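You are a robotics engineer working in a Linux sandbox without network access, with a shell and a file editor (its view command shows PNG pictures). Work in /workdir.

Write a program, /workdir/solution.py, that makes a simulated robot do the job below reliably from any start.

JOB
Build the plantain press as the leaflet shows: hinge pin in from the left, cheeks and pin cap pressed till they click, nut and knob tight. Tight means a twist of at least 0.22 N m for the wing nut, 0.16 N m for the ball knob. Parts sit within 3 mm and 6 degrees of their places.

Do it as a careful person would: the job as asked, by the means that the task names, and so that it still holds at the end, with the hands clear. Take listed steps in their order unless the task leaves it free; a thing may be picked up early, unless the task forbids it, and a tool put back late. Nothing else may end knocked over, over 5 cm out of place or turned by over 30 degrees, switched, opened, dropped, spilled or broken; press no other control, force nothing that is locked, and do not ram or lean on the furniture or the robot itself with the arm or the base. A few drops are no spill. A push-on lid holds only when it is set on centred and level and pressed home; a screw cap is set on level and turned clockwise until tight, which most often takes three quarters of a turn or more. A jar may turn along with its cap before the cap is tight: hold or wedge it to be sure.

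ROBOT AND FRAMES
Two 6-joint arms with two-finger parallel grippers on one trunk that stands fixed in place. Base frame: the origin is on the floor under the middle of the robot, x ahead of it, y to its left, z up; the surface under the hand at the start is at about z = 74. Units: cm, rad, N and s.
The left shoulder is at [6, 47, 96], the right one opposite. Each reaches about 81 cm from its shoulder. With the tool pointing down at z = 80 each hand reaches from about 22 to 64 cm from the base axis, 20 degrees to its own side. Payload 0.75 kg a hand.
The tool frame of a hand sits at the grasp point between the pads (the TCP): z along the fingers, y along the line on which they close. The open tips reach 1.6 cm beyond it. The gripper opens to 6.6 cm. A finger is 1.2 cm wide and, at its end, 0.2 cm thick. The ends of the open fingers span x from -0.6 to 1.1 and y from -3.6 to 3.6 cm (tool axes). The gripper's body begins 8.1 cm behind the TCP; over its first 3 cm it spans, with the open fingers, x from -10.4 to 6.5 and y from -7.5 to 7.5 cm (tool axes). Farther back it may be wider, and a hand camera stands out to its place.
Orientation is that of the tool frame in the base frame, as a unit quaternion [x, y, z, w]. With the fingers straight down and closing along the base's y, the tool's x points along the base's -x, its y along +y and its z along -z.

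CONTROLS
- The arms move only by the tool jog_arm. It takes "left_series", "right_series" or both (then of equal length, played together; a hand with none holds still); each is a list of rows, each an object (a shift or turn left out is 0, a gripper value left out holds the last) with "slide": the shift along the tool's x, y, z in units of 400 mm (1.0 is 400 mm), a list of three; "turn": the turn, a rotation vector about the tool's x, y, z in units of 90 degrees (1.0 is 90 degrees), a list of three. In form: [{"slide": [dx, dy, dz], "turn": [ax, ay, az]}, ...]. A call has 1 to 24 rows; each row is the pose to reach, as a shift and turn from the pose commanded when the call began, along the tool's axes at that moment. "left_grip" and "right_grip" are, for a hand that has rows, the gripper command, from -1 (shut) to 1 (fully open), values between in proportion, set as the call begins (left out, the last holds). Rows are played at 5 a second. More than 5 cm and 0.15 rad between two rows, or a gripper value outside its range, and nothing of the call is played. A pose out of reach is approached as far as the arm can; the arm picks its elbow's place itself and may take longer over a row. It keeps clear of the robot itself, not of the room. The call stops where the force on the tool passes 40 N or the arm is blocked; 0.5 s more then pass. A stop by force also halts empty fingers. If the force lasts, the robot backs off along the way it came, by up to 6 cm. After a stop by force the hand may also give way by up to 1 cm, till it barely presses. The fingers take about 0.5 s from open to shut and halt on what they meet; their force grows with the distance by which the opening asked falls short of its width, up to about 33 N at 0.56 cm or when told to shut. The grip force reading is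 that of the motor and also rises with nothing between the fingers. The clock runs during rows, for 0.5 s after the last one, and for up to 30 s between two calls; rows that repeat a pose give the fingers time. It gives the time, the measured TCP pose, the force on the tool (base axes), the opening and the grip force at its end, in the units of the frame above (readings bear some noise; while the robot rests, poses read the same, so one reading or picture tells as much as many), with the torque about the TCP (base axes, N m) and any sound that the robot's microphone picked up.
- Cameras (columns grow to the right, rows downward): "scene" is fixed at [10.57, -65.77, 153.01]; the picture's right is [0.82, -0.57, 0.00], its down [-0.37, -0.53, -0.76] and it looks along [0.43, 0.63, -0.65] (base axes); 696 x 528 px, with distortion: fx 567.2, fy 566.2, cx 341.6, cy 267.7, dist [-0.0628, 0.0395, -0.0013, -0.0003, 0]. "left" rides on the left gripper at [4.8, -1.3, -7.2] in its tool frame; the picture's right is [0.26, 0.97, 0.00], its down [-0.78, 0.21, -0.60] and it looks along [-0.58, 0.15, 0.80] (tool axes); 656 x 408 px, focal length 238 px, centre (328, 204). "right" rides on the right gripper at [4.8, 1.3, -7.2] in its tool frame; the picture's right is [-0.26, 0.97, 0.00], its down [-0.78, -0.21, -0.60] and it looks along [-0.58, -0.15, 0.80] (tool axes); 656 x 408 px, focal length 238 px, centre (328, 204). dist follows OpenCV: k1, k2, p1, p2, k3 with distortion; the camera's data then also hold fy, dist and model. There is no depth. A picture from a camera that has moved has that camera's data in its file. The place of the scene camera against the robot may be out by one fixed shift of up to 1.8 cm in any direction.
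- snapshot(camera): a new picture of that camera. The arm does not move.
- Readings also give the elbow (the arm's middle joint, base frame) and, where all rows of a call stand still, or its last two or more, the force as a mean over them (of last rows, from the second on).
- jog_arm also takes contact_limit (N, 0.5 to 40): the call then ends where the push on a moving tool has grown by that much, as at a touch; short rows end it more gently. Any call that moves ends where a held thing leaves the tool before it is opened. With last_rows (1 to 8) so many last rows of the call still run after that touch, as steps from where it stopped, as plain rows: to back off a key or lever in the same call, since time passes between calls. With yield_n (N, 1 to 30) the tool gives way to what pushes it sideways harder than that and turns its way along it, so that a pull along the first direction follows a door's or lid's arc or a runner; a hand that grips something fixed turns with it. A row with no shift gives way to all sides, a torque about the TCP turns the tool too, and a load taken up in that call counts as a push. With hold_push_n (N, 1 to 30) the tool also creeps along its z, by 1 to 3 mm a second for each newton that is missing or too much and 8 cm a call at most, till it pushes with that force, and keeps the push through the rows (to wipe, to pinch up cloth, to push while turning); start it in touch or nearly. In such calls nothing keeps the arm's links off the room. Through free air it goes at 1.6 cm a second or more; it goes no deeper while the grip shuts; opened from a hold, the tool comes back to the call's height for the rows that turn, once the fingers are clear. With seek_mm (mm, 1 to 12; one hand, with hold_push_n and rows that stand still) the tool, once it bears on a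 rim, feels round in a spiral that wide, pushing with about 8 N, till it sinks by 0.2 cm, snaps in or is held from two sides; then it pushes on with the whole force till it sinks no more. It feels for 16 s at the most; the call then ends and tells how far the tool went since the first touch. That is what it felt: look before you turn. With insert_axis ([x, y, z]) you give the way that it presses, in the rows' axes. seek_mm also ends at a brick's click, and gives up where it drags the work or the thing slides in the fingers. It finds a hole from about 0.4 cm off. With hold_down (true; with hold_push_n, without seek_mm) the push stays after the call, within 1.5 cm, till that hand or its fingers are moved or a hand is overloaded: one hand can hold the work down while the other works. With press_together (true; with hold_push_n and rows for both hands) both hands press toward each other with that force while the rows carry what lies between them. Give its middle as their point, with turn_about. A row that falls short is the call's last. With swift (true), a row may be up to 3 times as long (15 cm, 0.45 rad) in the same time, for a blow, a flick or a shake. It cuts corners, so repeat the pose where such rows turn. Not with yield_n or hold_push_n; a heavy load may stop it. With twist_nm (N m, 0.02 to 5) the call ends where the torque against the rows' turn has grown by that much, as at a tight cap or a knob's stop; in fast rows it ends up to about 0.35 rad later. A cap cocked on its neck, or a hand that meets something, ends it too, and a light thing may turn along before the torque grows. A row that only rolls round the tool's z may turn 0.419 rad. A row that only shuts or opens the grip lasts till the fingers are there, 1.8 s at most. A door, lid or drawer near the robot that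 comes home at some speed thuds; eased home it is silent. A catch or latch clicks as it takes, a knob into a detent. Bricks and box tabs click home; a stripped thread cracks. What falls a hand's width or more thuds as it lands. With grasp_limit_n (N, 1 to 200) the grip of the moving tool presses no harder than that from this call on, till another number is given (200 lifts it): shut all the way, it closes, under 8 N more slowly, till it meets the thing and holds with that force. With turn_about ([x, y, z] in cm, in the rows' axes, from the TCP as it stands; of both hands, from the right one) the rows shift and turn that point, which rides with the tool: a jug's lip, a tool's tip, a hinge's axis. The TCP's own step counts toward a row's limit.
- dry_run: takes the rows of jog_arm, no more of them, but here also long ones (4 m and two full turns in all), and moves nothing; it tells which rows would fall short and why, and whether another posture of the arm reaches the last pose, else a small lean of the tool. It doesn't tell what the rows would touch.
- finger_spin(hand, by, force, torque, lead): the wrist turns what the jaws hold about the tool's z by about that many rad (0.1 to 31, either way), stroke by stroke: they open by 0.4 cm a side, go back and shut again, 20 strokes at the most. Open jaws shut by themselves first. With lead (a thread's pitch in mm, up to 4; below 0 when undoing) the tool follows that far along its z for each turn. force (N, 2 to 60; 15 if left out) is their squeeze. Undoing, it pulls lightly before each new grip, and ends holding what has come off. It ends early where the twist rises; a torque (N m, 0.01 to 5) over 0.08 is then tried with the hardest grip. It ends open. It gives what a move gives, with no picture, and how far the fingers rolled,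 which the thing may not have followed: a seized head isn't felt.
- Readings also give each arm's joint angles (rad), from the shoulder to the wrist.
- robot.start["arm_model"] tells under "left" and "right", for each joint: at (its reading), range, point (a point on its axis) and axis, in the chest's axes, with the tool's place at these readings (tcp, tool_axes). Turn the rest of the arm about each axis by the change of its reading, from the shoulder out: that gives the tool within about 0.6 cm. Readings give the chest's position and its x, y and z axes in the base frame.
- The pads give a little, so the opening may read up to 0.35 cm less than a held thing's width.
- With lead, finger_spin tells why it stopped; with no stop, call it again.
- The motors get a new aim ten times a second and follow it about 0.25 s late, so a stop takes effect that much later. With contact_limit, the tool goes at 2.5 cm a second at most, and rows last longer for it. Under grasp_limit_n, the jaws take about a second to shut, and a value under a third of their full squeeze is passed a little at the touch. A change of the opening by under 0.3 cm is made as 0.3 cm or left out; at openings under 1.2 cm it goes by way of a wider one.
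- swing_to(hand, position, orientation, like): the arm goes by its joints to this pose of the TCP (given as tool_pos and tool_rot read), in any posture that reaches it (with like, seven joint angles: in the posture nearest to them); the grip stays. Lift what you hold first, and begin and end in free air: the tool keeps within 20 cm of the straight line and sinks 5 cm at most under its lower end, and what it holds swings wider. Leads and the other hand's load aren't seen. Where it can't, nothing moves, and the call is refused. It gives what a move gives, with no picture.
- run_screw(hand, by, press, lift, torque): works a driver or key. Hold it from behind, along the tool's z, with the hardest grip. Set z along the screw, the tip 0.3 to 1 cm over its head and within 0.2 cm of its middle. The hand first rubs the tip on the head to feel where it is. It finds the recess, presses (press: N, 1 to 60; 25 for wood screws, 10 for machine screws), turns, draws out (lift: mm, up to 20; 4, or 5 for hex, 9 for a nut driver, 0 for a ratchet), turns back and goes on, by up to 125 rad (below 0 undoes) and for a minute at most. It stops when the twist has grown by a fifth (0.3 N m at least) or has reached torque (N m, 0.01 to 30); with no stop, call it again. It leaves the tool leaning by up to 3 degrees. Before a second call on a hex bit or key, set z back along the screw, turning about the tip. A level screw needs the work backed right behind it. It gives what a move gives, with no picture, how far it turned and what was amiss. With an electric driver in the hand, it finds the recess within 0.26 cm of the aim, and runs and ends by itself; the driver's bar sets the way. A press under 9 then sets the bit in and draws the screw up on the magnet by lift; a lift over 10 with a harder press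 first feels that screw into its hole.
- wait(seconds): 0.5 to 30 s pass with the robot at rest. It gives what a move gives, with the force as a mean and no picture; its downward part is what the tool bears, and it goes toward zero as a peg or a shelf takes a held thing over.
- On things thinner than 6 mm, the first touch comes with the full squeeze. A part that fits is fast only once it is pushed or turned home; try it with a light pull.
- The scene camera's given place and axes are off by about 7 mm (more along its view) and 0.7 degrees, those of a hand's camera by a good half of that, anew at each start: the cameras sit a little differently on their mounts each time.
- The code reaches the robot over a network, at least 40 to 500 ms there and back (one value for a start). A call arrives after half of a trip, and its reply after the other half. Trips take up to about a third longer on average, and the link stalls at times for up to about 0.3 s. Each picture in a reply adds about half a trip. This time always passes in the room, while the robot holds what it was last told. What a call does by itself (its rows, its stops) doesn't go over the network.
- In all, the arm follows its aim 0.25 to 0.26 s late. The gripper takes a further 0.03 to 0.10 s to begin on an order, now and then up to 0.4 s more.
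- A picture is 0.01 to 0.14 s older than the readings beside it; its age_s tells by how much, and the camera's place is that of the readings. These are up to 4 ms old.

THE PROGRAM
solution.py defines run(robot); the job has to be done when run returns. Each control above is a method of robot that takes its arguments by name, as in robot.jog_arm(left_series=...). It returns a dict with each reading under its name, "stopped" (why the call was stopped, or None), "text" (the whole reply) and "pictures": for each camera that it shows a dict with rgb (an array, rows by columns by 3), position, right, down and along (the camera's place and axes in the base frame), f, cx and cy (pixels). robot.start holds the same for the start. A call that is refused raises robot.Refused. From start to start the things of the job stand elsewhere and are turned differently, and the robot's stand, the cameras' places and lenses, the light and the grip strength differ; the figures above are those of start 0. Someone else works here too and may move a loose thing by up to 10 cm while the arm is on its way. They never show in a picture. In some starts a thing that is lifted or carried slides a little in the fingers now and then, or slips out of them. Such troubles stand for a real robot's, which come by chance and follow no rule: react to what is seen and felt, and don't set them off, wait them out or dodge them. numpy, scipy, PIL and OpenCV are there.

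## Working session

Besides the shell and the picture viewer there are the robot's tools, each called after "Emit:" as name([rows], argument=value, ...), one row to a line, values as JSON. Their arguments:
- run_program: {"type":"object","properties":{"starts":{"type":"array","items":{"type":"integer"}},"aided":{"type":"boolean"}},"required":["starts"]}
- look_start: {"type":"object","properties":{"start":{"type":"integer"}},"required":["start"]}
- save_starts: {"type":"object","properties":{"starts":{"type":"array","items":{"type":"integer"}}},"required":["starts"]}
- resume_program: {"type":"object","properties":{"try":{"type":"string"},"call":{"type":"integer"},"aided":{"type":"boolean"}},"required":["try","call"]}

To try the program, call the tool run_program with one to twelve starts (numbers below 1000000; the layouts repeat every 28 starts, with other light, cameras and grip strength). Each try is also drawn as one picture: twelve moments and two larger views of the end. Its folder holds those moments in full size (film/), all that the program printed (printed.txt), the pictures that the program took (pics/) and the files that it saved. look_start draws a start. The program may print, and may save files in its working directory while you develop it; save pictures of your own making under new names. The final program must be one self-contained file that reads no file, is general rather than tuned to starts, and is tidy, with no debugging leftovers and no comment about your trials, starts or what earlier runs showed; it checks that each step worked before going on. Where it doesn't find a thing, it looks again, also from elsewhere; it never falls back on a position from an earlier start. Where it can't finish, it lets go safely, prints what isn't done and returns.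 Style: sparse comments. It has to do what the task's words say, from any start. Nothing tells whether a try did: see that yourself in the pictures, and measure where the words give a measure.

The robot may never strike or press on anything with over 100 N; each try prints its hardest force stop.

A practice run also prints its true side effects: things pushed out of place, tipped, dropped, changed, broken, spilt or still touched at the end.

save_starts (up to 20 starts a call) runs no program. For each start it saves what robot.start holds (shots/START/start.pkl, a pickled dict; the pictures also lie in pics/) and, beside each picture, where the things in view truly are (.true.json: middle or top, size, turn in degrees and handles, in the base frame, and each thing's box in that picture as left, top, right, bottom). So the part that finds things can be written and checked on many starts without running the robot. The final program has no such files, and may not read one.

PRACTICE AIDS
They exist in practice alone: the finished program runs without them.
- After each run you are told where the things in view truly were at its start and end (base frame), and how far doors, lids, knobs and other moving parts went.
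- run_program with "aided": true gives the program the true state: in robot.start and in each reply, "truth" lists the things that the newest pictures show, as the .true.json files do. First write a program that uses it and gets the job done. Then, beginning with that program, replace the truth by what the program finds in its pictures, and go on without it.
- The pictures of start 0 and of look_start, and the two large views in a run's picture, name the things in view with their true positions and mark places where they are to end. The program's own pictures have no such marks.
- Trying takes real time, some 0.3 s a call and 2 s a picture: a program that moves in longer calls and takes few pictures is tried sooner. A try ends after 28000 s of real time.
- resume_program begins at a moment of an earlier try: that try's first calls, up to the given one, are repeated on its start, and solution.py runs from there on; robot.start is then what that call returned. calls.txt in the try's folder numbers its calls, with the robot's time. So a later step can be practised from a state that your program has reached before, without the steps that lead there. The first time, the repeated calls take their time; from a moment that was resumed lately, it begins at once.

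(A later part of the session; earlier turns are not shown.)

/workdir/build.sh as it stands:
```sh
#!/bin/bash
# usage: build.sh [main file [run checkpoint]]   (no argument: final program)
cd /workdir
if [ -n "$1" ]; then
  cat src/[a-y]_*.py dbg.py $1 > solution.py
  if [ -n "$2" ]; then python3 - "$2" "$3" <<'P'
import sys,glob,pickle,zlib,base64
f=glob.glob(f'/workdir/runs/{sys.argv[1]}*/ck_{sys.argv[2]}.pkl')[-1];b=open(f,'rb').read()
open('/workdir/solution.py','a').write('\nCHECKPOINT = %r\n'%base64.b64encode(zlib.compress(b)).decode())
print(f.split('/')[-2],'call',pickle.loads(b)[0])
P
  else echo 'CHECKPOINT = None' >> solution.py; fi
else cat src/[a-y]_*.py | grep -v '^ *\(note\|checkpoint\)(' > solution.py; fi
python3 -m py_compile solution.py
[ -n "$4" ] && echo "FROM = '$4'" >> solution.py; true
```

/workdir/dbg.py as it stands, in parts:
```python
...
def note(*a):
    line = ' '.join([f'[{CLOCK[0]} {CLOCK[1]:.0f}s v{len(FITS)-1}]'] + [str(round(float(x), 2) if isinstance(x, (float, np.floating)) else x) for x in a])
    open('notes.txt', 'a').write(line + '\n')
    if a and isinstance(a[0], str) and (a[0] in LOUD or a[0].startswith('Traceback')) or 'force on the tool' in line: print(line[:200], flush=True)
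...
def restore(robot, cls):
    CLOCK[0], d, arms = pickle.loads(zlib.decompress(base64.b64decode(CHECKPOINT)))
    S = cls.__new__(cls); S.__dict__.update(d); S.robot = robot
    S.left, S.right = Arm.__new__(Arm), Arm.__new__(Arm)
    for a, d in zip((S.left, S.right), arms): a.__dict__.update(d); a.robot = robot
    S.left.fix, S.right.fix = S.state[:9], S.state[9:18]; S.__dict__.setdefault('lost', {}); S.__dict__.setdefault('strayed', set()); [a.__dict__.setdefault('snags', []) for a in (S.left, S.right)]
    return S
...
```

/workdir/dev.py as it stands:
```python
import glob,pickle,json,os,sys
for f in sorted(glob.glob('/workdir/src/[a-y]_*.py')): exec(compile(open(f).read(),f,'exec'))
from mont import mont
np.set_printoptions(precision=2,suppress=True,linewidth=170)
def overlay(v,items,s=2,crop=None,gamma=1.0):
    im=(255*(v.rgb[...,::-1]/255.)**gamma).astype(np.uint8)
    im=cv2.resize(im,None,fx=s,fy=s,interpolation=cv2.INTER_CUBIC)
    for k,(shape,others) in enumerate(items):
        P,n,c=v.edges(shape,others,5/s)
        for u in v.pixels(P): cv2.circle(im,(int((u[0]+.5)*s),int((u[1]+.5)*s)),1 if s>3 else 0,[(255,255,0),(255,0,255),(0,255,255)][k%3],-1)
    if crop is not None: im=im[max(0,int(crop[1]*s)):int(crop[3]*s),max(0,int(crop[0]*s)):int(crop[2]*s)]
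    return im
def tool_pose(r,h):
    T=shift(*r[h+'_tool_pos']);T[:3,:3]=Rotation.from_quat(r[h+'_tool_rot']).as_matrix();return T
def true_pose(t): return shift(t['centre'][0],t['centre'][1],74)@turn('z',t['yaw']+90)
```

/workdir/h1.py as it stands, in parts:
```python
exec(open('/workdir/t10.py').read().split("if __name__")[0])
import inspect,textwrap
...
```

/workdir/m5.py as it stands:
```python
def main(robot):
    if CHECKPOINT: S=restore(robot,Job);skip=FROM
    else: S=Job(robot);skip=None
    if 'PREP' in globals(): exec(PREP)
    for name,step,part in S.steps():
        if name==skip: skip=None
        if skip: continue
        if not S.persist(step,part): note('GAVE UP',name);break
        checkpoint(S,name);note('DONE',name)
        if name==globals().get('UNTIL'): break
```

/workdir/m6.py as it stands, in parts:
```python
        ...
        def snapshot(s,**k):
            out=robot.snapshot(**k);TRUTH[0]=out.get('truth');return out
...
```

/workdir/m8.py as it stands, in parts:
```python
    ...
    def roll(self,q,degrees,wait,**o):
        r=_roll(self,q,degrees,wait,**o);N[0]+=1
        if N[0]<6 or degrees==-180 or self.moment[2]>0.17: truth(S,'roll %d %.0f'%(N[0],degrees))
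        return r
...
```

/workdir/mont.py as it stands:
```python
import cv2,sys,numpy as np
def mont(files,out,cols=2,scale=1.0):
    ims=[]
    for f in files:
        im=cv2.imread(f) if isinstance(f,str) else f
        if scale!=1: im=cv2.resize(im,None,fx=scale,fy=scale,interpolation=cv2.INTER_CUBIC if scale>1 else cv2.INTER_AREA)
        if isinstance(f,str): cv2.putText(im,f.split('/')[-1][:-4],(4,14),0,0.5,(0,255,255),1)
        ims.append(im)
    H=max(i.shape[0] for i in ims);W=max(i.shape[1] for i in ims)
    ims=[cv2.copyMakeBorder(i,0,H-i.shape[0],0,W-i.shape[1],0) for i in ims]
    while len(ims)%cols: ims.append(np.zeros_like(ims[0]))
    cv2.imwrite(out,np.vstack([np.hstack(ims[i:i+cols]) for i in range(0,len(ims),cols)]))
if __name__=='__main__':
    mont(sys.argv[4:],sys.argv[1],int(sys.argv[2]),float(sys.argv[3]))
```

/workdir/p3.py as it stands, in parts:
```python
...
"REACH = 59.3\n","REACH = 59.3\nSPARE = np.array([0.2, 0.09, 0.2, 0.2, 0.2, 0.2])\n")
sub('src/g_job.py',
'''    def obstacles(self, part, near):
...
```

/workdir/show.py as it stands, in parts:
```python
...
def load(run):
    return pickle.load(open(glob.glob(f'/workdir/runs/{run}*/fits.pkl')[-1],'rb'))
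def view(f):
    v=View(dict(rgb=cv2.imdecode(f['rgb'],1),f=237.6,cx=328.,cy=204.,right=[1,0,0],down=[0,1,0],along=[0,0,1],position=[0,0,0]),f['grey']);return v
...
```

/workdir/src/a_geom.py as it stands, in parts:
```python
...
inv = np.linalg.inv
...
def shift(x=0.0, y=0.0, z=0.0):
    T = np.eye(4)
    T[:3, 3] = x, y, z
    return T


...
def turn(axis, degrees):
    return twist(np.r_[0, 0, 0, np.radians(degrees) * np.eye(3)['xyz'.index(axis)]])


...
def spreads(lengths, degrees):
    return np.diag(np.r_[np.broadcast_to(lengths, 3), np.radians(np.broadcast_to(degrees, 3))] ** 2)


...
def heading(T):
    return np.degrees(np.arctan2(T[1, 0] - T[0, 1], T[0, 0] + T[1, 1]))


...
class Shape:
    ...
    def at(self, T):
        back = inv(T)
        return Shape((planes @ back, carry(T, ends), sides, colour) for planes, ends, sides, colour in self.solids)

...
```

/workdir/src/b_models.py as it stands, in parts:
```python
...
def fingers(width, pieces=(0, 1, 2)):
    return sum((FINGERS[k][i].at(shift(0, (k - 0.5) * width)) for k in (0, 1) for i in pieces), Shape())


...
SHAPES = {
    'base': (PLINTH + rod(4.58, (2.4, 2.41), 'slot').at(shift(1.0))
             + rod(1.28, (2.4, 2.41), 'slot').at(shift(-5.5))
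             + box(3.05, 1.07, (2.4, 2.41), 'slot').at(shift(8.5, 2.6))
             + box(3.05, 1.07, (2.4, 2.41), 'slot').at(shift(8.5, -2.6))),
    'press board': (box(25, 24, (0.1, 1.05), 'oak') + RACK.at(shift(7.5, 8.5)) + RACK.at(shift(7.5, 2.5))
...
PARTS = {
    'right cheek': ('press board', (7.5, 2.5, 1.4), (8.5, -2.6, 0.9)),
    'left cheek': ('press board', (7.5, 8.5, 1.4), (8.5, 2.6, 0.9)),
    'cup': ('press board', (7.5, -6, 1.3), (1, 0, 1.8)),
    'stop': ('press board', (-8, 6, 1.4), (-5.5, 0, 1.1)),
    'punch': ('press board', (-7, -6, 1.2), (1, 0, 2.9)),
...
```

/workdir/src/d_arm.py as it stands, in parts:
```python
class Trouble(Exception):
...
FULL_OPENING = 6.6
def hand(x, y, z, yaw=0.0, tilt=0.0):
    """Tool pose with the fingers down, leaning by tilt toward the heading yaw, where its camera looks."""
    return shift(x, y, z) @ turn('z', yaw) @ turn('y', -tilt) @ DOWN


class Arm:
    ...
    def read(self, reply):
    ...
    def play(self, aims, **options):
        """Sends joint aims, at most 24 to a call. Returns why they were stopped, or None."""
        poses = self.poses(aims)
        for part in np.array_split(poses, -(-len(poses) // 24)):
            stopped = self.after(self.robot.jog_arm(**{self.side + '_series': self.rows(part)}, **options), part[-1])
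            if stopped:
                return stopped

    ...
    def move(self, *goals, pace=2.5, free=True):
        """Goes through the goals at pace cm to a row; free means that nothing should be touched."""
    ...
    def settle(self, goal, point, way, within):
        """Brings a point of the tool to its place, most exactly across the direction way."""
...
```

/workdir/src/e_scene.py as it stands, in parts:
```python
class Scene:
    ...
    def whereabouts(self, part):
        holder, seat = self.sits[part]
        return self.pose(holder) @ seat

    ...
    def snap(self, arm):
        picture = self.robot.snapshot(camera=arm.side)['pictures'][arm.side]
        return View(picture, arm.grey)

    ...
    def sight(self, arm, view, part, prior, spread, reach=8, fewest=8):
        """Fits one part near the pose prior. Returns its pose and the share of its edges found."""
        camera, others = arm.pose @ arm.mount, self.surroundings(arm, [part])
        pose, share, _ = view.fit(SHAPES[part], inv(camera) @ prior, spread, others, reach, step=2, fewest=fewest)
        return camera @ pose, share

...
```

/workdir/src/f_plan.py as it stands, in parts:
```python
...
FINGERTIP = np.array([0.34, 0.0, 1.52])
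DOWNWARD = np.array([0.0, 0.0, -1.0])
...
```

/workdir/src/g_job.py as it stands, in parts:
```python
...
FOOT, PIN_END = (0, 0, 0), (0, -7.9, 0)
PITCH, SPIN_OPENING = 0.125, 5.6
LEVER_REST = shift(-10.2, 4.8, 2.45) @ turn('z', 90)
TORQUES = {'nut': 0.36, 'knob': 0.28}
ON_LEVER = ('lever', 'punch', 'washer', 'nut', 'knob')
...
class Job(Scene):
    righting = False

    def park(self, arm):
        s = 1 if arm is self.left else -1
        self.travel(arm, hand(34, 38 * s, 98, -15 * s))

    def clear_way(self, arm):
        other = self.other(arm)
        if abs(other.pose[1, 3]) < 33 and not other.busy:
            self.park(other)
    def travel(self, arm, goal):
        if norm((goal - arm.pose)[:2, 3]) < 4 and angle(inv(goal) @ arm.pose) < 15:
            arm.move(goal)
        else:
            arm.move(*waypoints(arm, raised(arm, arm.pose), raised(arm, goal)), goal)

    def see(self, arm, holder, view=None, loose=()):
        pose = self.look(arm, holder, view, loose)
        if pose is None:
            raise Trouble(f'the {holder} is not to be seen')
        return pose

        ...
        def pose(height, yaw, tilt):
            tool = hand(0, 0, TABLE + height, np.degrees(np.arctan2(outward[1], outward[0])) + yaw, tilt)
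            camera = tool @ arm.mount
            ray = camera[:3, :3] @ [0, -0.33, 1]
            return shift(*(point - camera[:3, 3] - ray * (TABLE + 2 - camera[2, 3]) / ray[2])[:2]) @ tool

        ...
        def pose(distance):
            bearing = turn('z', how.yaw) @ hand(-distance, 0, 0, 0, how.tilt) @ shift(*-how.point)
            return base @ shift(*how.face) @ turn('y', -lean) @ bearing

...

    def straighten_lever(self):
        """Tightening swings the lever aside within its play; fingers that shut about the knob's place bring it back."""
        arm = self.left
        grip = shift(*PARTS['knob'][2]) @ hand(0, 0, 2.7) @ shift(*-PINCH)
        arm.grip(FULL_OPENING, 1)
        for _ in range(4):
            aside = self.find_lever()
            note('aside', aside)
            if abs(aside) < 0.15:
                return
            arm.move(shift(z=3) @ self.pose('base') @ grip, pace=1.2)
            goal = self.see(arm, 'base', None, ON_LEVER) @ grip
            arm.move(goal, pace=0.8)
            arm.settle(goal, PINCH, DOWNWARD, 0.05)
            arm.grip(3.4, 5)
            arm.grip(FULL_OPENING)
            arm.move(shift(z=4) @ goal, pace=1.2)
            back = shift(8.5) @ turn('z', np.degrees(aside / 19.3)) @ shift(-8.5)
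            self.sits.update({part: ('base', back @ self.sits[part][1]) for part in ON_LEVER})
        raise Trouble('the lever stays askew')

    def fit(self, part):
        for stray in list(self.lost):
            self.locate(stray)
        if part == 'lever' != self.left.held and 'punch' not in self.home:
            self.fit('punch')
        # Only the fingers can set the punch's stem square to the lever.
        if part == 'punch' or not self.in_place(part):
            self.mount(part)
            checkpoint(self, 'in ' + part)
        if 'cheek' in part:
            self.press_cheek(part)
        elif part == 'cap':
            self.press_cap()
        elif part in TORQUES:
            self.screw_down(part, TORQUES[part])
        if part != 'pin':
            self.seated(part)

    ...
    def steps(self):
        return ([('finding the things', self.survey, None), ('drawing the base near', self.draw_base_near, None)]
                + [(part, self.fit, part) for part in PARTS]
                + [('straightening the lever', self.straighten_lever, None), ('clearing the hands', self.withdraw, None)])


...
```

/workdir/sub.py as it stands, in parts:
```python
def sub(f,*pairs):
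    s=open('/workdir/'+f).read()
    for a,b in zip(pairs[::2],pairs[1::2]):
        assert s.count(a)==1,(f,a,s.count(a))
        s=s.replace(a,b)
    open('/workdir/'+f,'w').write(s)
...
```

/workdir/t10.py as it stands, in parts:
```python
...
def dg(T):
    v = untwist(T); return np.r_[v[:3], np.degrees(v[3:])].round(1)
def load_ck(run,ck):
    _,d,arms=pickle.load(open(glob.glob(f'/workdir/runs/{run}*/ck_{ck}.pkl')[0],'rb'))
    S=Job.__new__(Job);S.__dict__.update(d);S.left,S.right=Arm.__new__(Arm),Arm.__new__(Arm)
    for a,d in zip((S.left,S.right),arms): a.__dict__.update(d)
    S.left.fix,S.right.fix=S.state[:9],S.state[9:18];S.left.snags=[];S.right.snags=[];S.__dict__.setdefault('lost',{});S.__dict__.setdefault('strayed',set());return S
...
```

```bash
cd /workdir && cat > m7.py <<'E'
def truth(S,tag):
    out=S.robot.snapshot(camera='scene');T={t['name']:t for t in out['truth']}
    note('RESULT',tag,*['%s %s'%(n,T[k].get('yaw')) for n,k in (('b','press base'),('l','press lever'),('p','punch'),('n','wing nut'),('w','thick washer')) if k in T],'M',S.left.moment[2],'q5',np.degrees(S.left.q[5]),S.left.width)
    return T
def main(robot):
    S=restore(robot,Job);arm=S.left
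    truth(S,'start')
    grip=shift(1,0,4.65)@hand(0,0,0)@shift(*-FINGERTIP)
    arm.grip(FULL_OPENING,1)
    S.travel(arm,shift(z=9)@S.pose('base')@grip)
    for h in (4,0):
        goal=S.see(arm,'base',None,ON_LEVER)@grip
        arm.move(shift(z=h)@goal,pace=0.8)
    arm.settle(goal,FINGERTIP,DOWNWARD,0.06)
    S.snap(arm)
    arm.grip(0,5);truth(S,'gripped');S.snap(arm)
    for k in range(8):
        arm.roll(arm.q+arm.slack[:,0],-5,1);truth(S,'back')
    S.snap(arm)
    arm.play([arm.q + arm.slack[:, 0]] * 2);truth(S,'relaxed')
    arm.grip(FULL_OPENING);truth(S,'open')
E
grep -n "FINGERTIP\s*=\|FINGERTIP,.*=\|^PINCH\|PINCH =" src/*.py; ./build.sh m7.py 063_start56 nut
```

```text
src/f_plan.py:3:PINCH = np.array([0.33, 0.0, 1.2])
src/f_plan.py:4:FINGERTIP = np.array([0.34, 0.0, 1.52])
063_start56 call 493
```

Emit:
resume_program(try="063_start56", call=493, aided=true)

```text
start 56: the program ran to its end; ended at 1003 s after 32 calls; force stops 0; side effects: none; picture: runs/069_start56/film.png
truly, at the start (base frame, cm): press base middle [58.1, 11.1, 75.2], turned -87.0 degrees; lever stop middle [44.3, 41.8, 77.7], turned -89.0 degrees; cup mould middle [60.1, 30.2, 76.6], turned -89.0 degrees; punch middle [45.6, 29.9, 78.8], turned -89.0 degrees; press lever middle [48.5, -17.2, 78.1], turned -92.0 degrees; hinge pin middle [51.8, 38.9, 76.8], turned 1.0 degrees; thick washer middle [41.1, -8.4, 76.3], turned -92.0 degrees; hinge cheek middle [59.8, 44.7, 79.4], turned -89.0 degrees; hinge cheek middle [59.9, 38.7, 79.4], turned -89.0 degrees; pin cap middle [41.3, -1.9, 76.2], turned -2.0 degrees; wing nut middle [49.3, -3.7, 76.3], turned -92.0 degrees; ball knob middle [56.7, -5.4, 77.7], turned -92.0 degrees; lever board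 middle [49.1, -9.7, 75.4], turned -92.0 degrees; press board middle [52.5, 36.0, 75.4], turned -89.0 degrees
truly, at the end (base frame, cm): press base middle [34.8, 10.2, 75.2], turned -90.0 degrees; lever stop middle [29.3, 10.1, 77.5], turned -150.0 degrees; cup mould middle [35.8, 10.2, 77.1], turned -109.0 degrees; punch middle [35.8, 10.1, 80.6], turned 179.0 degrees; press lever middle [33.7, 10.0, 81.8], turned -89.0 degrees; hinge pin middle [43.3, 10.3, 80.9], turned -179.0 degrees; thick washer middle [35.9, 10.1, 82.3], turned -68.0 degrees; hinge cheek middle [43.3, 12.9, 79.0], turned -89.0 degrees; hinge cheek middle [43.3, 7.7, 79.0], turned -89.0 degrees; wing nut middle [35.8, 10.1, 83.6], turned -178.0 degrees; ball knob middle [56.7, -5.4, 77.7], turned -92.0 degrees; lever board middle [49.1, -9.7, 75.4], turned -92.0 degrees; press board middle [52.3, 36.0, 75.4], turned -89.0 degrees
[494 0s v-1] RESULT start b -90.0 l -90.0 p 173.0 n 176.0 w -71.0 M -0.03 q5 64.14 5.64
[503 983s v2] RESULT gripped b -90.0 l -90.0 p 173.0 n 176.0 w -71.0 M 0.01 q5 52.47 4.29
[506 985s v3] RESULT back b -90.0 l -88.0 p 176.0 n 179.0 w -68.0 M -0.38 q5 56.45 4.29
[508 987s v3] RESULT back b -90.0 l -87.0 p 177.0 n -180.0 w -67.0 M -0.52 q5 60.29 4.29
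[510 989s v3] RESULT back b -90.0 l -87.0 p 178.0 n -179.0 w -67.0 M -0.65 q5 63.48 4.29
[512 990s v3] RESULT back b -90.0 l -87.0 p 179.0 n -178.0 w -66.0 M -0.78 q5 66.47 4.29
[514 992s v3] RESULT back b -90.0 l -87.0 p 179.0 n -178.0 w -66.0 M -0.67 q5 69.95 4.32
[516 994s v3] RESULT back b -90.0 l -87.0 p -180.0 n -177.0 w -66.0 M -0.64 q5 73.3 4.32
[518 996s v3] RESULT back b -90.0 l -86.0 p -179.0 n -177.0 w -65.0 M -0.67 q5 76.74 4.32
[520 998s v3] RESULT back b -90.0 l -86.0 p -179.0 n -176.0 w -65.0 M -1.15 q5 79.24 4.35
[523 1000s v4] RESULT relaxed b -90.0 l -87.0 p -179.0 n -176.0 w -65.0 M -0.17 q5 79.29 4.35
[525 1002s v4] RESULT open b -90.0 l -89.0 p 179.0 n -178.0 w -68.0 M -0.01 q5 79.36 6.54
```

```bash
cd /workdir && cat src/e_scene.py && cat t10.py && cat sh2.py && python3 sh2.py 069 1.3 None 2 3 4
```

```text
class Scene:
    """Where things are. A Kalman filter holds both arms' offsets and the places of the base and the boards."""

    def __init__(self, robot):
        self.robot = robot
        self.left, self.right = Arm(robot, 'left'), Arm(robot, 'right')
        self.state = np.zeros(18 + 3 * len(HOLDERS))
        self.left.fix, self.right.fix = self.state[:9], self.state[9:18]
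        arm = np.r_[np.radians([1.2, 0.7, 0.7, 3.5, 2.5, 2.5]), 0.4, 0.4, 0.3]
        self.doubt = np.diag(np.r_[arm, arm, np.ones(3 * len(HOLDERS))] ** 2)
        self.found, self.home, self.strayed, self.lost = set(), set(), set(), {}
        self.sits = {part: (board, shift(*place)) for part, (board, place, _) in PARTS.items()}

    def other(self, arm):
        return self.left if arm is self.right else self.right

    def slots(self, holder):
        return 18 + 3 * HOLDERS.index(holder) + np.arange(3)

    def pose(self, holder):
        return flat(*self.state[self.slots(holder)])

    def unsure(self, holder, length, degrees):
        i = self.slots(holder)
        self.doubt[i, i] += np.array([length, length, degrees]) ** 2

    def whereabouts(self, part):
        holder, seat = self.sits[part]
        return self.pose(holder) @ seat

    def load(self, holder):
        return [part for part, (on, _) in self.sits.items() if on == holder]

    def shape(self, holder, without=()):
        parts = [SHAPES[part].at(self.sits[part][1]) for part in self.load(holder) if part not in without]
        return sum(parts, Shape() if holder in without else SHAPES[holder])

    def snap(self, arm):
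        picture = self.robot.snapshot(camera=arm.side)['pictures'][arm.side]
        return View(picture, arm.grey)

    def things(self, without=()):
        return sum((self.shape(h, without).at(self.pose(h)) for h in self.found), Shape())

    def surroundings(self, arm, without=()):
        """What the hand's camera should see, in its own frame."""
        near, other = fingers(arm.width), self.other(arm)
        if norm((other.pose - arm.pose)[:3, 3]) < 25:
            near += fingers(other.width).at(inv(arm.pose) @ other.pose)
        if arm.held and arm.held not in without:
            near += SHAPES[arm.held].at(arm.in_hand)
        return near.at(inv(arm.mount)) + self.things(without).at(inv(arm.pose @ arm.mount))

    def calibrate(self, arm):
        """Finds the camera's place on the hand from the outline of the fingers."""
        given, fits = inv(arm.mount), []
        for opening in (2.5, 4.5, 3.5, 5.5, 3.0, 4.0):
            arm.grip(opening)
            view = self.snap(arm)
            view.grey = arm.grey = table_tone(view.rgb)
            blades, knuckles, roots = (fingers(arm.width, (piece,)) for piece in range(3))
            tries = []
            for depth in np.arange(-1.5, 1.6, 0.5):
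                pose = view.fit(blades, given @ shift(z=depth), spreads((0.5, 0.5, 0.05), 0.2), Shape(), 32)[0]
                tries.append(view.fit(blades + knuckles, given, spreads(0.6, 0.3), roots.at(pose), 16, pose))
            pose = max(tries, key=lambda t: t[1])[0]
            pose, share, _ = view.fit(blades + knuckles, given, spreads(0.6, 0.3), roots.at(pose), 6, pose)
            note('calibrate', share, dg(inv(given) @ pose))
            for other in fits:
                if share > 0.9 - 0.05 * len(fits) and norm(untwist(inv(other) @ pose)[:3]) < 0.08:
                    arm.mount = inv(between(other, pose, 0.5))
                    return
            fits.append(pose)
        raise Trouble(f'the {arm.side} camera does not show its fingers clearly')

    def match(self, arm, view, holder, place, extra, reach, loose=()):
        """Fits a holder that is expected at place. Returns the share of its edges found
        and a function that enters the result in the filter."""
        slots = np.r_[np.arange(9) + 9 * (arm is self.right), self.slots(holder)]

        def predict(v):
            return inv(arm.true_pose(arm.q, v[:9]) @ twist(v[12:]) @ arm.mount) @ flat(*v[9:12])

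        values = np.r_[arm.fix, place, np.zeros(6)]
        prior = predict(values)
        slopes = np.stack([untwist(inv(prior) @ predict(values + 1e-4 * e)) / 1e-4 for e in np.eye(18)], 1)
        H = np.zeros((6, len(self.state)))
        H[:, slots] = slopes[:, :12]
        doubt = self.doubt.copy()
        doubt[slots[9:], slots[9:]] += np.array([extra[0], extra[0], extra[1]]) ** 2
        spread = H @ doubt @ H.T + slopes[:, 12:] @ spreads(0.08, 0.3) @ slopes[:, 12:].T
        others = self.surroundings(arm, [thing for thing in [holder] + self.load(holder) if thing not in loose])
        pose, share, left = view.fit(self.shape(holder, loose), prior, spread, others, reach, fewest=2 * reach + 10 * extra[0])

        def accept():
            gain = doubt @ H.T @ inv(spread)
            self.state[slots[9:]] = place
            self.state += gain @ untwist(inv(prior) @ pose)
            self.doubt = doubt - gain @ (spread - left) @ gain.T
            self.found.add(holder)
            return arm.pose @ arm.mount @ pose

        return share, accept

    def search(self, arm, view, holder):
        shape, tries = self.shape(holder), []
        yaws, turns = (range(-90, 90, 4), (0,)) if holder == 'base' else (range(-45, 45, 4), (0, 90, 180, 270))
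        for x, y, yaw in view.candidates(arm.pose @ arm.mount, shape, fingers(arm.width).at(inv(arm.mount)), yaws, 3):
            if any((norm(self.state[self.slots(h)[:2]] - (x, y)) < 14) != (h == holder) for h in self.found):
                continue
            for more in turns:
                share, accept = self.match(arm, view, holder, (x, y, yaw + more), (3, 6), 16)
                tries.append((share - 0.02 * (more > 0), accept))
        share, accept = max(tries, key=lambda t: t[0], default=(0, None))
        note('search', holder, share)
        return (share - 0.1, accept) if share > 0.7 else (0, None)

    def look(self, arm, holder, view=None, loose=()):
        """The holder's pose as this hand sees it now, or None. Loose parts on it don't count."""
        view, tries = view or self.snap(arm), []
        if holder in self.found:
            for extra, reach, enough in (((0.1, 0.4), 10, 0.6), ((1.0, 4), 30, 0.85)):
                share, accept = self.match(arm, view, holder, self.state[self.slots(holder)].copy(), extra, reach, loose)
                note('look', holder, share)
                if share > enough:
                    return accept()
                tries.append((share + 0.1 * (not tries) * (share > 0.4), accept))
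        share, accept = max(tries + [self.search(arm, view, holder)], key=lambda t: t[0])
        return accept() if share > 0.45 else None

    def sight(self, arm, view, part, prior, spread, reach=8, fewest=8):
        """Fits one part near the pose prior. Returns its pose and the share of its edges found."""
        camera, others = arm.pose @ arm.mount, self.surroundings(arm, [part])
        pose, share, _ = view.fit(SHAPES[part], inv(camera) @ prior, spread, others, reach, step=2, fewest=fewest)
        return camera @ pose, share

    def nearest(self, point):
        return min(self.found, key=lambda holder: norm((point - self.pose(holder)[:3, 3])[:2]))

    def floor(self, xy):
        """Height of the table, board or base at these places."""
        heights = np.full(len(xy), TABLE)
        for holder in self.found:
            inside = abs(carry(inv(self.pose(holder)), np.c_[xy, heights])[:, :2]) < SHAPES[holder].corners()[:, :2].max(0)
            heights[inside.all(1)] = TABLE + (2.4 if holder == 'base' else 1.2)
        return heights

    def spots(self, scans, part, centre, radius, guesses):
        """Likely poses of a stray part, at the guesses or anywhere round centre, with their scores."""
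        cell, view, rests = scans[0].cell, scans[0].view, attitudes(part, 30)
        xy = np.mgrid[-radius:radius:cell, -radius:radius:cell].reshape(2, -1).T + centre[:2]
        places = np.c_[xy, self.floor(xy)]
        if 'lever' in self.home:
            places = np.r_[places, carry(self.whereabouts('lever'), np.mgrid[-13:9:cell, -1.5:1.6:cell, 2.2:3].reshape(3, -1).T)]
        reach = np.minimum(*[norm((places - arm.points[1])[:, :2], axis=1) for arm in (self.left, self.right)])
        places = places[view.inside(view.pixels(carry(inv(scans[0].camera), places))) & (places[:, 0] > TRUNK_FRONT) & (reach < 71)]
        found = [(score + 0.1, pose) for score, pose in rank(scans, guesses, cell * lattice(2))]
        for patch in np.unique(places // 8, axis=0):
            near = places[(places // 8 == patch).all(1)]
            found.append(rank(scans, [shift(*near.mean(0)) @ rest for rest in rests], near - near.mean(0))[0])
        return best_first(found)

    def study(self, scans, part, centre, guesses):
        """The score and pose of a stray part that close pictures show near centre. It may lean any way, but seldom does."""
        def likely(score, pose):
            axis = pose[:3, 1 if part in ('pin', 'cap') else 2]
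            return score - 0.3 * abs(axis[2]) * norm(axis[:2]), pose

        centre, picks = middle(part, self.spots(scans, part, centre, 4, guesses)[0][1]), []
        poses = [shift(*centre - middle(part, rest)) @ rest for rest in attitudes(part, 18)]
        for _, pose in best_first(likely(*t) for t in rank(scans, poses, scans[0].cell * lattice(4))):
            if len(picks) < 10 and all(angle(inv(pose) @ pick) > 25 for pick in picks):
                picks.append(pose)
        fits = [refine(scans, pose) for pose in guesses if norm(middle(part, pose) - centre) < 2]
        fits = [(score + 0.06, pose) for score, pose in fits] + [refine(scans, pose) for pose in picks]
        note('study', *['%.2f %s' % (s, T[:3, 1 if part in ('pin', 'cap') else 2].round(1)) for s, T in fits[:6]])
        score, pose = best_first(likely(*t) for t in fits)[0]
        gap = carry(pose, SHAPES[part].corners())[:, 2].min() - self.floor(centre[None, :2])[0]
        return score, shift(z=-gap * (abs(gap) < 0.4)) @ pose
exec(open('/workdir/dev.py').read())
import time
def note(*a): print('     ',*[round(float(x),2) if isinstance(x,(float,np.floating)) else x for x in a])
def dg(T):
    v = untwist(T); return np.r_[v[:3], np.degrees(v[3:])].round(1)
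def load_ck(run,ck):
    _,d,arms=pickle.load(open(glob.glob(f'/workdir/runs/{run}*/ck_{ck}.pkl')[0],'rb'))
    S=Job.__new__(Job);S.__dict__.update(d);S.left,S.right=Arm.__new__(Arm),Arm.__new__(Arm)
    for a,d in zip((S.left,S.right),arms): a.__dict__.update(d)
    S.left.fix,S.right.fix=S.state[:9],S.state[9:18];S.left.snags=[];S.right.snags=[];S.__dict__.setdefault('lost',{});S.__dict__.setdefault('strayed',set());return S
if __name__=='__main__':
  S=load_ck('056_start33','drawing_the_base_near');rng=np.random.default_rng(0)
  print(S.state[18:].reshape(3,3),S.free_spot(S.left),S.free_spot(S.right),S.free_spot(S.right,S.left))
  for a in (S.left,S.right):
    for i in range(3):
        q=np.array([.5,.3,1.4,0,1.2,0])+rng.uniform(-1,1,6)*[.5,.4,.5,2.5,.8,2.8];print((a.posture(a.forward(q)[0])-q).round(3))
  for part in PARTS:
    if part=='lever': continue
    a=getattr(S,HANDLING[part].side);old=S.sits[part]
    for rests in RESTS[part]:
        xy=np.array([rng.uniform(45,60),rng.uniform(10,25) if a is S.left else rng.uniform(-10,10)])
        P=shift(*xy,S.floor(xy[None])[0])@rests[rng.integers(len(rests))]
        S.sits[part]='base',inv(S.pose('base'))@P;t=time.time()
        print(part,dg(P),'fallen',fallen(P))
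        if not fallen(P) and S.plan_grip(a,part,S.pose('base')@shift(*PARTS[part][2]))[1]<25: continue
        try:
            b,g,w,tilt=S.plan_turning(part,False);c,rest=S.plan_rest(b,part,S.free_spot(a,b),g,w,tilt);T=rest@g
            print('      -> cost %.1f residual %.0f lean %.0f'%(c,np.degrees(np.arccos(min(rest[2,2],1))),np.degrees(np.arccos(-T[2,2]))*np.sign(-T[2,0])),'q',b.posture(P@g),b.posture(T),'%.1fs'%(time.time()-t))
        except Trouble as e: print(e)
    S.sits[part]=old
exec(open('/workdir/show.py').read().split("if __name__")[0])
# usage: run scale crop views... : draws the held part at the in_hand of the NEXT view (what was accepted)
F=load(sys.argv[1]);s=float(sys.argv[2]);crop=eval(sys.argv[3]);ims=[]
for k in map(int,sys.argv[4:]):
    f=F[k];v=view(f);n=F[k+1] if F[k+1]['held'] else f;fing=fingers(f['width']).at(inv(f['mount']))
    items=[(SHAPES[n['held']].at(inv(f['mount'])@n['in_hand']),fing)] if n['held'] else []
    im=overlay(v,items,s,crop,.8);cv2.putText(im,str(k),(3,14),0,.5,(0,0,255),1);ims.append(im)
mont(ims,'/workdir/v/a.png',max(1,min(len(ims),int(1400//ims[0].shape[1]))))Traceback (most recent call last):
  File "/workdir/sh2.py", line 5, in <module>
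    f=F[k];v=view(f);n=F[k+1] if F[k+1]['held'] else f;fing=fingers(f['width']).at(inv(f['mount']))
                                 ~^^^^^
IndexError: list index out of range
```

View /workdir/v/a.png

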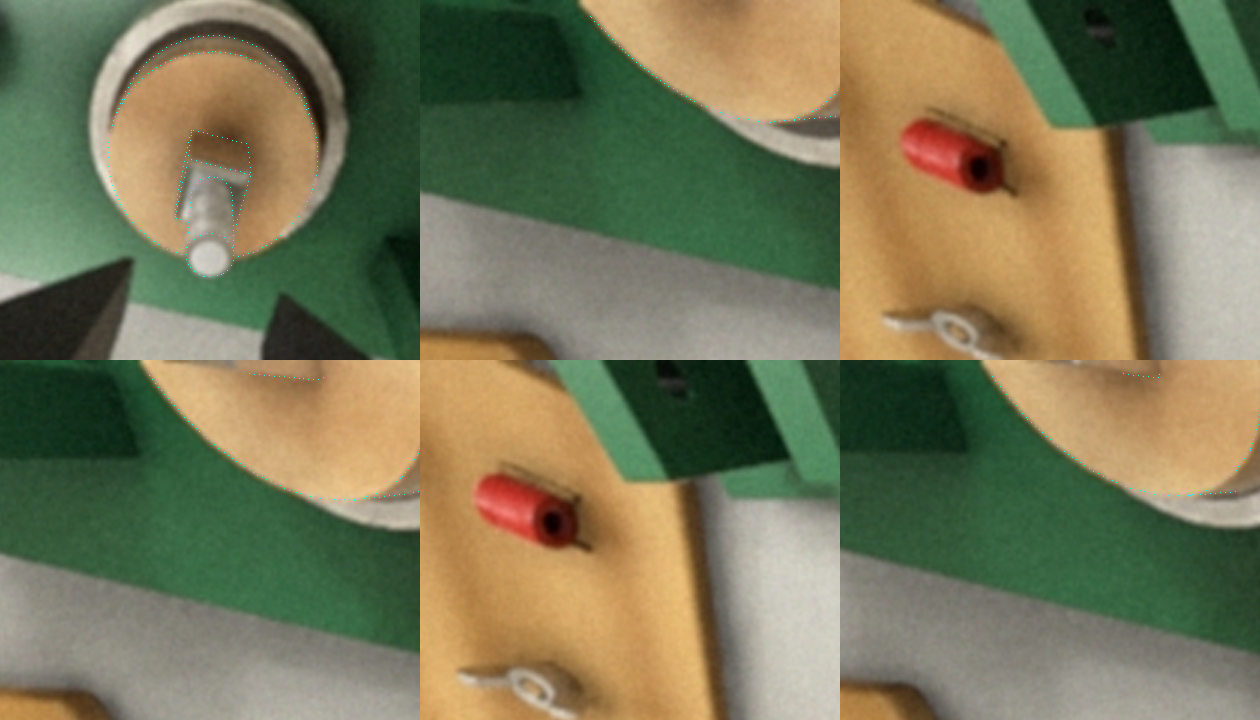

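```bash
cd /workdir && cat show.py | head -40; cat > r1.py <<'E'
exec(open('/workdir/t10.py').read().split("if __name__")[0])
exec(open('/workdir/show.py').read().split("if __name__")[0].replace("exec(open('/workdir/dev.py').read())",""))
F=load('069');S=load_ck('063_start56','nut');arm=S.left;ims=[]
for k in (1,2,3,4):
    f=F[k];v=view(f);arm.q,arm.width=f['q'],f['width'];S.state[:]=f['state']
    cam=arm.pose@arm.mount
    lever,s1=S.sight(arm,v,'lever',S.whereabouts('lever'),spreads((0.2,0.3,0.1),(0.5,0.5,4)),16)
    nut,s2=S.sight(arm,v,'nut',lever@inv(S.sits['lever'][1])@S.sits['nut'][1],spreads((0.1,0.1,0.05),(0.3,0.3,5)),12)
    print(k,s1,s2,dg(inv(S.pose('base'))@lever),dg(inv(lever)@nut))
    fing=fingers(f['width']).at(inv(f['mount']))
    ims.append(overlay(v,[(SHAPES['nut'].at(inv(cam)@nut),fing),(SHAPES['lever'].at(inv(cam)@lever),fing+SHAPES['nut'].at(inv(cam)@nut))],1.05,None,.8))
mont(ims,'/workdir/v/a.png',2)
E
python3 r1.py
```

```text
exec(open('/workdir/dev.py').read())
def load(run):
    return pickle.load(open(glob.glob(f'/workdir/runs/{run}*/fits.pkl')[-1],'rb'))
def view(f):
    v=View(dict(rgb=cv2.imdecode(f['rgb'],1),f=237.6,cx=328.,cy=204.,right=[1,0,0],down=[0,1,0],along=[0,0,1],position=[0,0,0]),f['grey']);return v
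if __name__=='__main__':
    F=load(sys.argv[1]);s=float(sys.argv[2]);crop=eval(sys.argv[3]);ims=[]
    for k in sys.argv[4:]:
        f=F[int(k)];v=view(f);last={}
        for t in f['fits']: last[len(t[0]),t[0][0][3]]=t
        im=overlay(v,[(Shape(t[0]).at(t[5]),Shape(t[3])) for t in last.values()],s,crop,.8)
        cv2.putText(im,f"{k} "+' '.join('%.2f'%t[6] for t in f['fits']),(3,14),0,.5,(0,0,255),1);ims.append(im)
    mont(ims,'/workdir/v/a.png',max(1,min(len(ims),int(1400//ims[0].shape[1]))))
1 0.9964788732394366 0.875 [ 1.1  0.   5.9 -0.  -0.3 -0.8] [ 0.   0.   2.7 -0.1  0.2 86.3]
2 0.9477124183006536 0.547945205479452 [ 1.   0.   5.9 -0.1 -0.4 -0.9] [ 0.1 -0.   2.8 -0.2  0.1 86.7]
3 0.9576547231270358 0.5396039603960396 [ 1.1  0.   5.9 -0.1 -0.3 -0.8] [ 0.  -0.   2.8 -0.2  0.  86.6]
4 0.9291338582677166 0.4953271028037383 [ 1.1 -0.3  5.9 -0.1  0.1  2.7] [-0.1 -0.   2.8 -0.4 -0.1 91.4]
```

View /workdir/v/a.png

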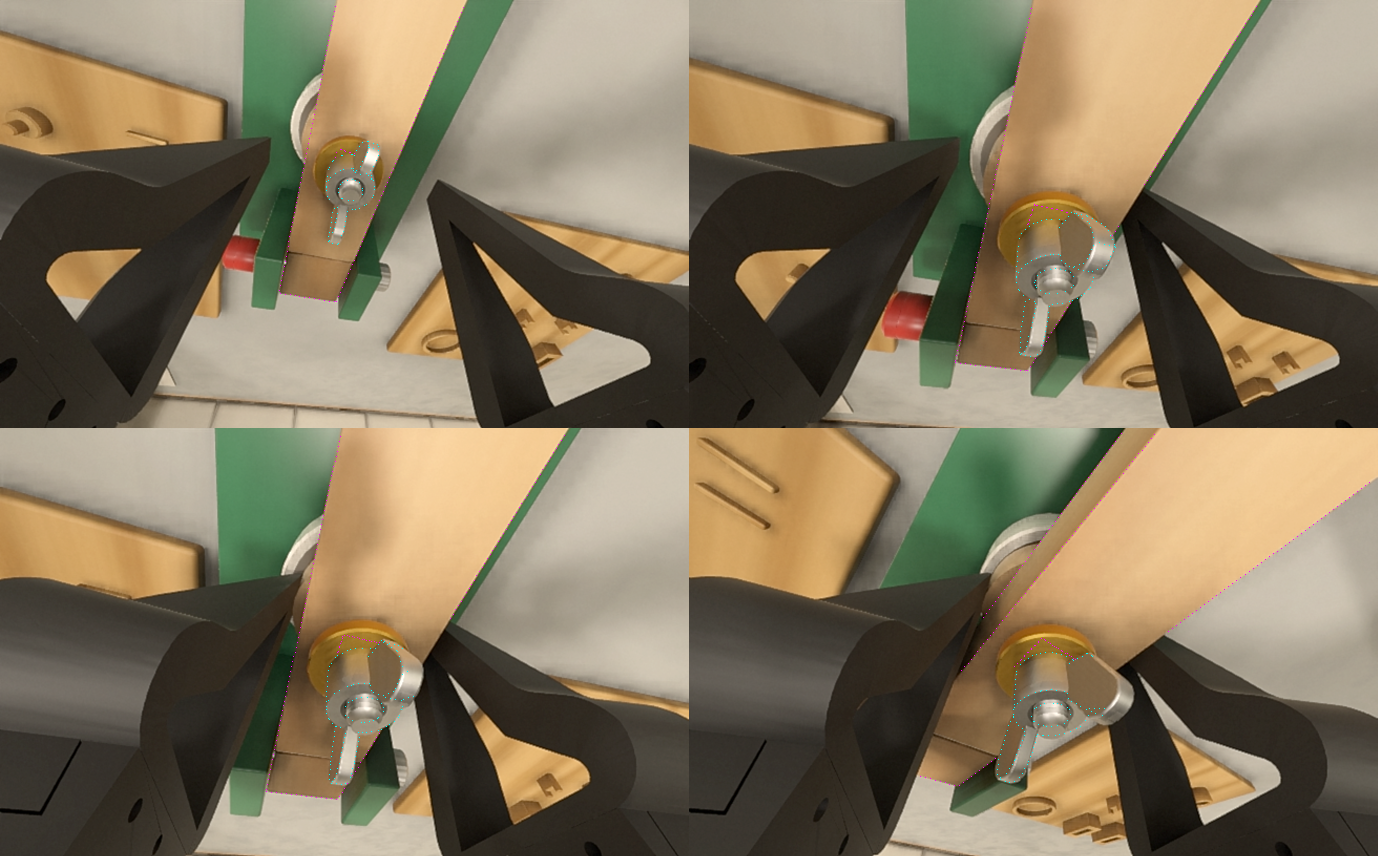

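```bash
cd /workdir && cat src/f_plan.py && cat src/a_geom.py | sed -n 1,110p && cat sub.py
```

```text
PINCH = np.array([0.33, 0.0, 1.2])
FINGERTIP = np.array([0.34, 0.0, 1.52])
DOWNWARD = np.array([0.0, 0.0, -1.0])
REACH = 59.3
SPARE = np.array([0.2, 0.09, 0.2, 0.2, 0.2, 0.2])
SAFE_HEIGHT = TABLE + 19
ROOM = box((0, TRUNK_FRONT), 150, (TABLE, TABLE + 9), 'black') + box((0, 95), (76, 90), (TABLE, TABLE + 60), 'white')


def outline(shape, count=5):
    ends = np.concatenate([s[1] for s in shape.solids])
    return np.concatenate([ends[:, 0] + s * (ends[:, 1] - ends[:, 0]) for s in np.linspace(0, 1, count)])


def skin(*spans):
    """Points all over the faces of a box."""
    points = np.stack(np.meshgrid(*[np.linspace(a, b, int((b - a) / 1.6) + 2) for a, b in spans]), -1).reshape(-1, 3)
    return points[(points[..., None] == spans).any((1, 2))]


def gripper(arm, width):
    """Points on the outside of the hand, in the tool's frame."""
    return np.r_[outline(fingers(width, (0,)), 8), outline(fingers(width, (2,)), 3),
                 skin((-3, 3), (-7.5, 7.5), (-11, -8.1)), skin((-10.4, -3), (-2.5, 2.5), (-15, -8.4)),
                 carry(arm.mount, skin((-1.6, 1.6), (-1.6, 1.6), (-2.8, 0.1)))]


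def distance(points, shape):
    """Roughly how far the points stay from the shape, 3 cm at most."""
    return min([(points @ s[0][:, :3].T + s[0][:, 3]).max(1).min() for s in shape.solids] + [3.0])


def pulled_in(arm, goal):
    toward = (arm.points[1] - carry(goal, [0, 0, -20])) * [1, 1, 0]
    while arm.stretch(goal) > REACH - 0.5:
        goal = shift(*0.3 * toward / norm(toward)) @ goal
    return goal


def within_reach(arm, poses):
    return next((T for T in poses if arm.stretch(shift(z=2) @ T) < REACH - 0.7), poses[-1])


def raised(arm, pose):
    return pulled_in(arm, shift(z=max(SAFE_HEIGHT - pose[2, 3], 0)) @ pose)


def waypoints(arm, start, end):
    """Poses on the straight way from start to end, turned the way round that the wrist's joints allow."""
    first, last, poses = arm.posture(start), arm.posture(end), []
    count = int(abs(last - first)[3:].max() / 0.9) + 1
    for s in np.arange(1, count) / count:
        pose = arm.forward(first + s * (last - first))[0]
        pose[:3, 3] = (start + s * (end - start))[:3, 3]
        poses.append(pulled_in(arm, pose))
    return [start, *poses, end]


def askew(arm, point, direction):
    """How far a direction at this point is off the line from the shoulder, as a cost."""
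    return (np.degrees(np.angle(complex(*direction[:2]) / complex(*(point - arm.points[1])[:2]))) / 70) ** 2


def strain(arm, goal, points, obstacles):
    """How awkward it is to come down to this pose and to leave it upward."""
    stretch = max(arm.stretch(goal), arm.stretch(shift(z=3.5) @ goal))
    if stretch > REACH:
        return 100 + stretch
    points = carry(goal, points)
    room = min(distance(np.r_[points, points + [0, 0, 2], points + [0, 0, 5]], obstacles),
               points[:, 2].min() - TABLE + 0.5)
    q, (low, high) = np.array([arm.posture(goal), arm.posture(shift(z=12) @ goal)]), arm.limits.T
    margin = min(((q - low) / SPARE).min(), ((high - q) / SPARE).min(), (np.pi - abs(q[1] - q[0]).max()) / 1.2)
    snags = sum(norm((goal - T)[:3, 3]) < 5 and angle(inv(T) @ goal) < 18 for T in arm.snags)
    return (40 * snags + 0.25 * max(stretch - 55, 0) ** 2 + 6 * max(1.2 - room, 0) ** 2 + 100 * max(0.1 - room, 0)
            + askew(arm, goal[:3, 3], -goal[:3, 0]) + 60 * max(1 - margin, 0) + 40 * max(0.3 - q[0, 4], 0))


def grip_pose(point, yaw=0.0, tilt=0.0, roll=0.0):
    return shift(*point) @ turn('z', yaw) @ turn('x', roll) @ hand(0, 0, 0, 0, tilt) @ shift(*-PINCH)
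"""Builds the plantain press with two arms, guided by the hand cameras.

Every thing is a set of convex solids whose edges are fitted to the pictures. Poses are 4 x 4 matrices, in cm.
"""
from collections import namedtuple

import cv2
import numpy as np
from scipy.spatial import ConvexHull
from scipy.spatial.transform import Rotation

inv = np.linalg.inv
norm = np.linalg.norm


def shift(x=0.0, y=0.0, z=0.0):
    T = np.eye(4)
    T[:3, 3] = x, y, z
    return T


def twist(v):
    T = shift(*v[:3])
    T[:3, :3] = Rotation.from_rotvec(v[3:]).as_matrix()
    return T


def untwist(T):
    return np.r_[T[:3, 3], Rotation.from_matrix(T[:3, :3]).as_rotvec()]


def turn(axis, degrees):
    return twist(np.r_[0, 0, 0, np.radians(degrees) * np.eye(3)['xyz'.index(axis)]])


def frame(x, y, z, origin):
    T = shift(*origin)
    T[:3, :3] = Rotation.from_matrix(np.stack([x, y, z], 1)).as_matrix()
    return T


def flat(x, y, yaw):
    return shift(x, y, TABLE) @ turn('z', yaw)


def between(A, B, s):
    return A @ twist(s * untwist(inv(A) @ B))


def spreads(lengths, degrees):
    return np.diag(np.r_[np.broadcast_to(lengths, 3), np.radians(np.broadcast_to(degrees, 3))] ** 2)


def moved_spread(spread, T):
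    """The covariance of a frame's pose, for a second frame T that is fixed in it."""
    back = T[:3, :3].T
    A = np.block([[back, back @ np.cross(np.eye(3), T[:3, 3]).T], [np.zeros((3, 3)), back]])
    return A @ spread @ A.T


def carry(T, points):
    return np.asarray(points, float) @ T[:3, :3].T + T[:3, 3]


def lattice(n):
    return np.mgrid[-n:n + 1, -n:n + 1, -n:n + 1].reshape(3, -1).T


def heading(T):
    return np.degrees(np.arctan2(T[1, 0] - T[0, 1], T[0, 0] + T[1, 1]))


def angle(T):
    return np.degrees(norm(untwist(T)[3:]))


class Shape:
    """Convex solids, each with its planes, its edges and a colour."""

    def __init__(self, solids=()):
        self.solids = list(solids)

    def __add__(self, other):
        return Shape(self.solids + other.solids)

    def at(self, T):
        back = inv(T)
        return Shape((planes @ back, carry(T, ends), sides, colour) for planes, ends, sides, colour in self.solids)

    def corners(self):
        return np.concatenate([ends.reshape(-1, 3) for _, ends, _, _ in self.solids])


def solid(points, colour):
    hull = ConvexHull(points)
    _, first, face = np.unique(hull.equations.round(4) + 0.0, axis=0, return_index=True, return_inverse=True)
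    ends, sides = [], []
    for i, corners in enumerate(hull.simplices):
        for k, j in enumerate(hull.neighbors[i]):
            if j > i and face[i] != face[j]:
                ends.append(hull.points[np.delete(corners, k)])
                sides.append((face[i], face[j]))
    return Shape([(hull.equations[first], np.array(ends), np.array(sides), colour)])


def box(x, y, z, colour):
    x, y = [(-v / 2, v / 2) if np.isscalar(v) else v for v in (x, y)]
    return solid([(a, b, c) for a in x for b in y for c in z], colour)


def sub(f,*pairs):
    s=open('/workdir/'+f).read()
    for a,b in zip(pairs[::2],pairs[1::2]):
        assert s.count(a)==1,(f,a,s.count(a))
        s=s.replace(a,b)
    open('/workdir/'+f,'w').write(s)
def between_(f,a,b,new):
    s=open('/workdir/'+f).read();i=s.index(a);j=s.index(b,i) if b else len(s)
    open('/workdir/'+f,'w').write(s[:i]+new+s[j:])
```

```bash
cd /workdir && python3 - <<'E'
from sub import *
sub('src/g_job.py',
"""    def straighten_lever(self):
""",
'''    def nut_turned(self, arm):
        """How far the nut has turned on the lever since it was last seen."""
        view, seat = self.snap(arm), inv(self.sits['lever'][1]) @ self.sits['nut'][1]
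        lever, _ = self.sight(arm, view, 'lever', self.whereabouts('lever'), spreads((0.2, 0.3, 0.1), (0.5, 0.5, 4)), 16)
        nut, share = self.sight(arm, view, 'nut', lever @ seat, spreads((0.1, 0.1, 0.05), (0.3, 0.3, 5)), 12)
        turned = heading(inv(lever @ seat) @ nut) * (share > 0.3)
        self.sits['nut'] = 'base', self.sits['nut'][1] @ turn('z', turned)
        note('nut turned', turned, share, heading(inv(self.pose('base')) @ lever), arm.moment[2], arm.width, np.degrees(arm.q[5]))
        return turned

    def square_punch(self):
        """The nut has twisted the punch to the end of its play. Pinched by its disc, it is turned back, and the nut with it."""
        arm = self.left
        grip = shift(*PARTS['punch'][2]) @ hand(0, 0, 1.75, -12) @ shift(*-FINGERTIP)
        arm.grip(FULL_OPENING, 1)
        self.travel(arm, shift(z=9) @ self.pose('base') @ grip)
        for height in (4, 0):
            goal = self.see(arm, 'base', None, ON_LEVER) @ grip
            arm.move(shift(z=height) @ goal, pace=0.8)
            self.nut_turned(arm)
        arm.settle(goal, FINGERTIP, DOWNWARD, 0.08)
        arm.grip(0, 5)
        self.nut_turned(arm)
        for _ in range(8):
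            if self.twisted > 1.5:
                arm.roll(arm.q + arm.slack[:, 0], -5, 1)
                self.twisted -= self.nut_turned(arm)
        arm.grip(FULL_OPENING)
        arm.move(shift(z=7) @ goal, pace=1.2)

    def straighten_lever(self):
''',
"""    def fit(self, part):
""",
"""    def true_up(self):
        for _ in range(3):
            if self.twisted > 2.5:
                self.square_punch()
        self.straighten_lever()
        if self.twisted > 2.5:
            raise Trouble('the punch stays twisted')

    def fit(self, part):
""",
"    righting = False\n","    righting, twisted = False, PUNCH_PLAY\n",
"PITCH, SPIN_OPENING = 0.125, 5.6\n","PITCH, SPIN_OPENING, PUNCH_PLAY = 0.125, 5.6, 6.5\n",
"('straightening the lever', self.straighten_lever, None)","('truing up', self.true_up, None)")
E
for s in 56 57 58 60 61 62; do grep -h "checkpoint knob" runs/063_start$s/notes.txt; done; ./build.sh m5.py 063_start57 knob "truing up"
```

```text
[609 1192s v145] checkpoint knob
[596 1191s v143] checkpoint knob
[590 1031s v142] checkpoint knob
[573 998s v142] checkpoint knob
[667 1166s v160] checkpoint knob
[597 986s v144] checkpoint knob
063_start57 call 596
```

```bash
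cd /workdir && ./build.sh m5.py 063_start56 nut "knob"
```

```text
063_start56 call 493
```

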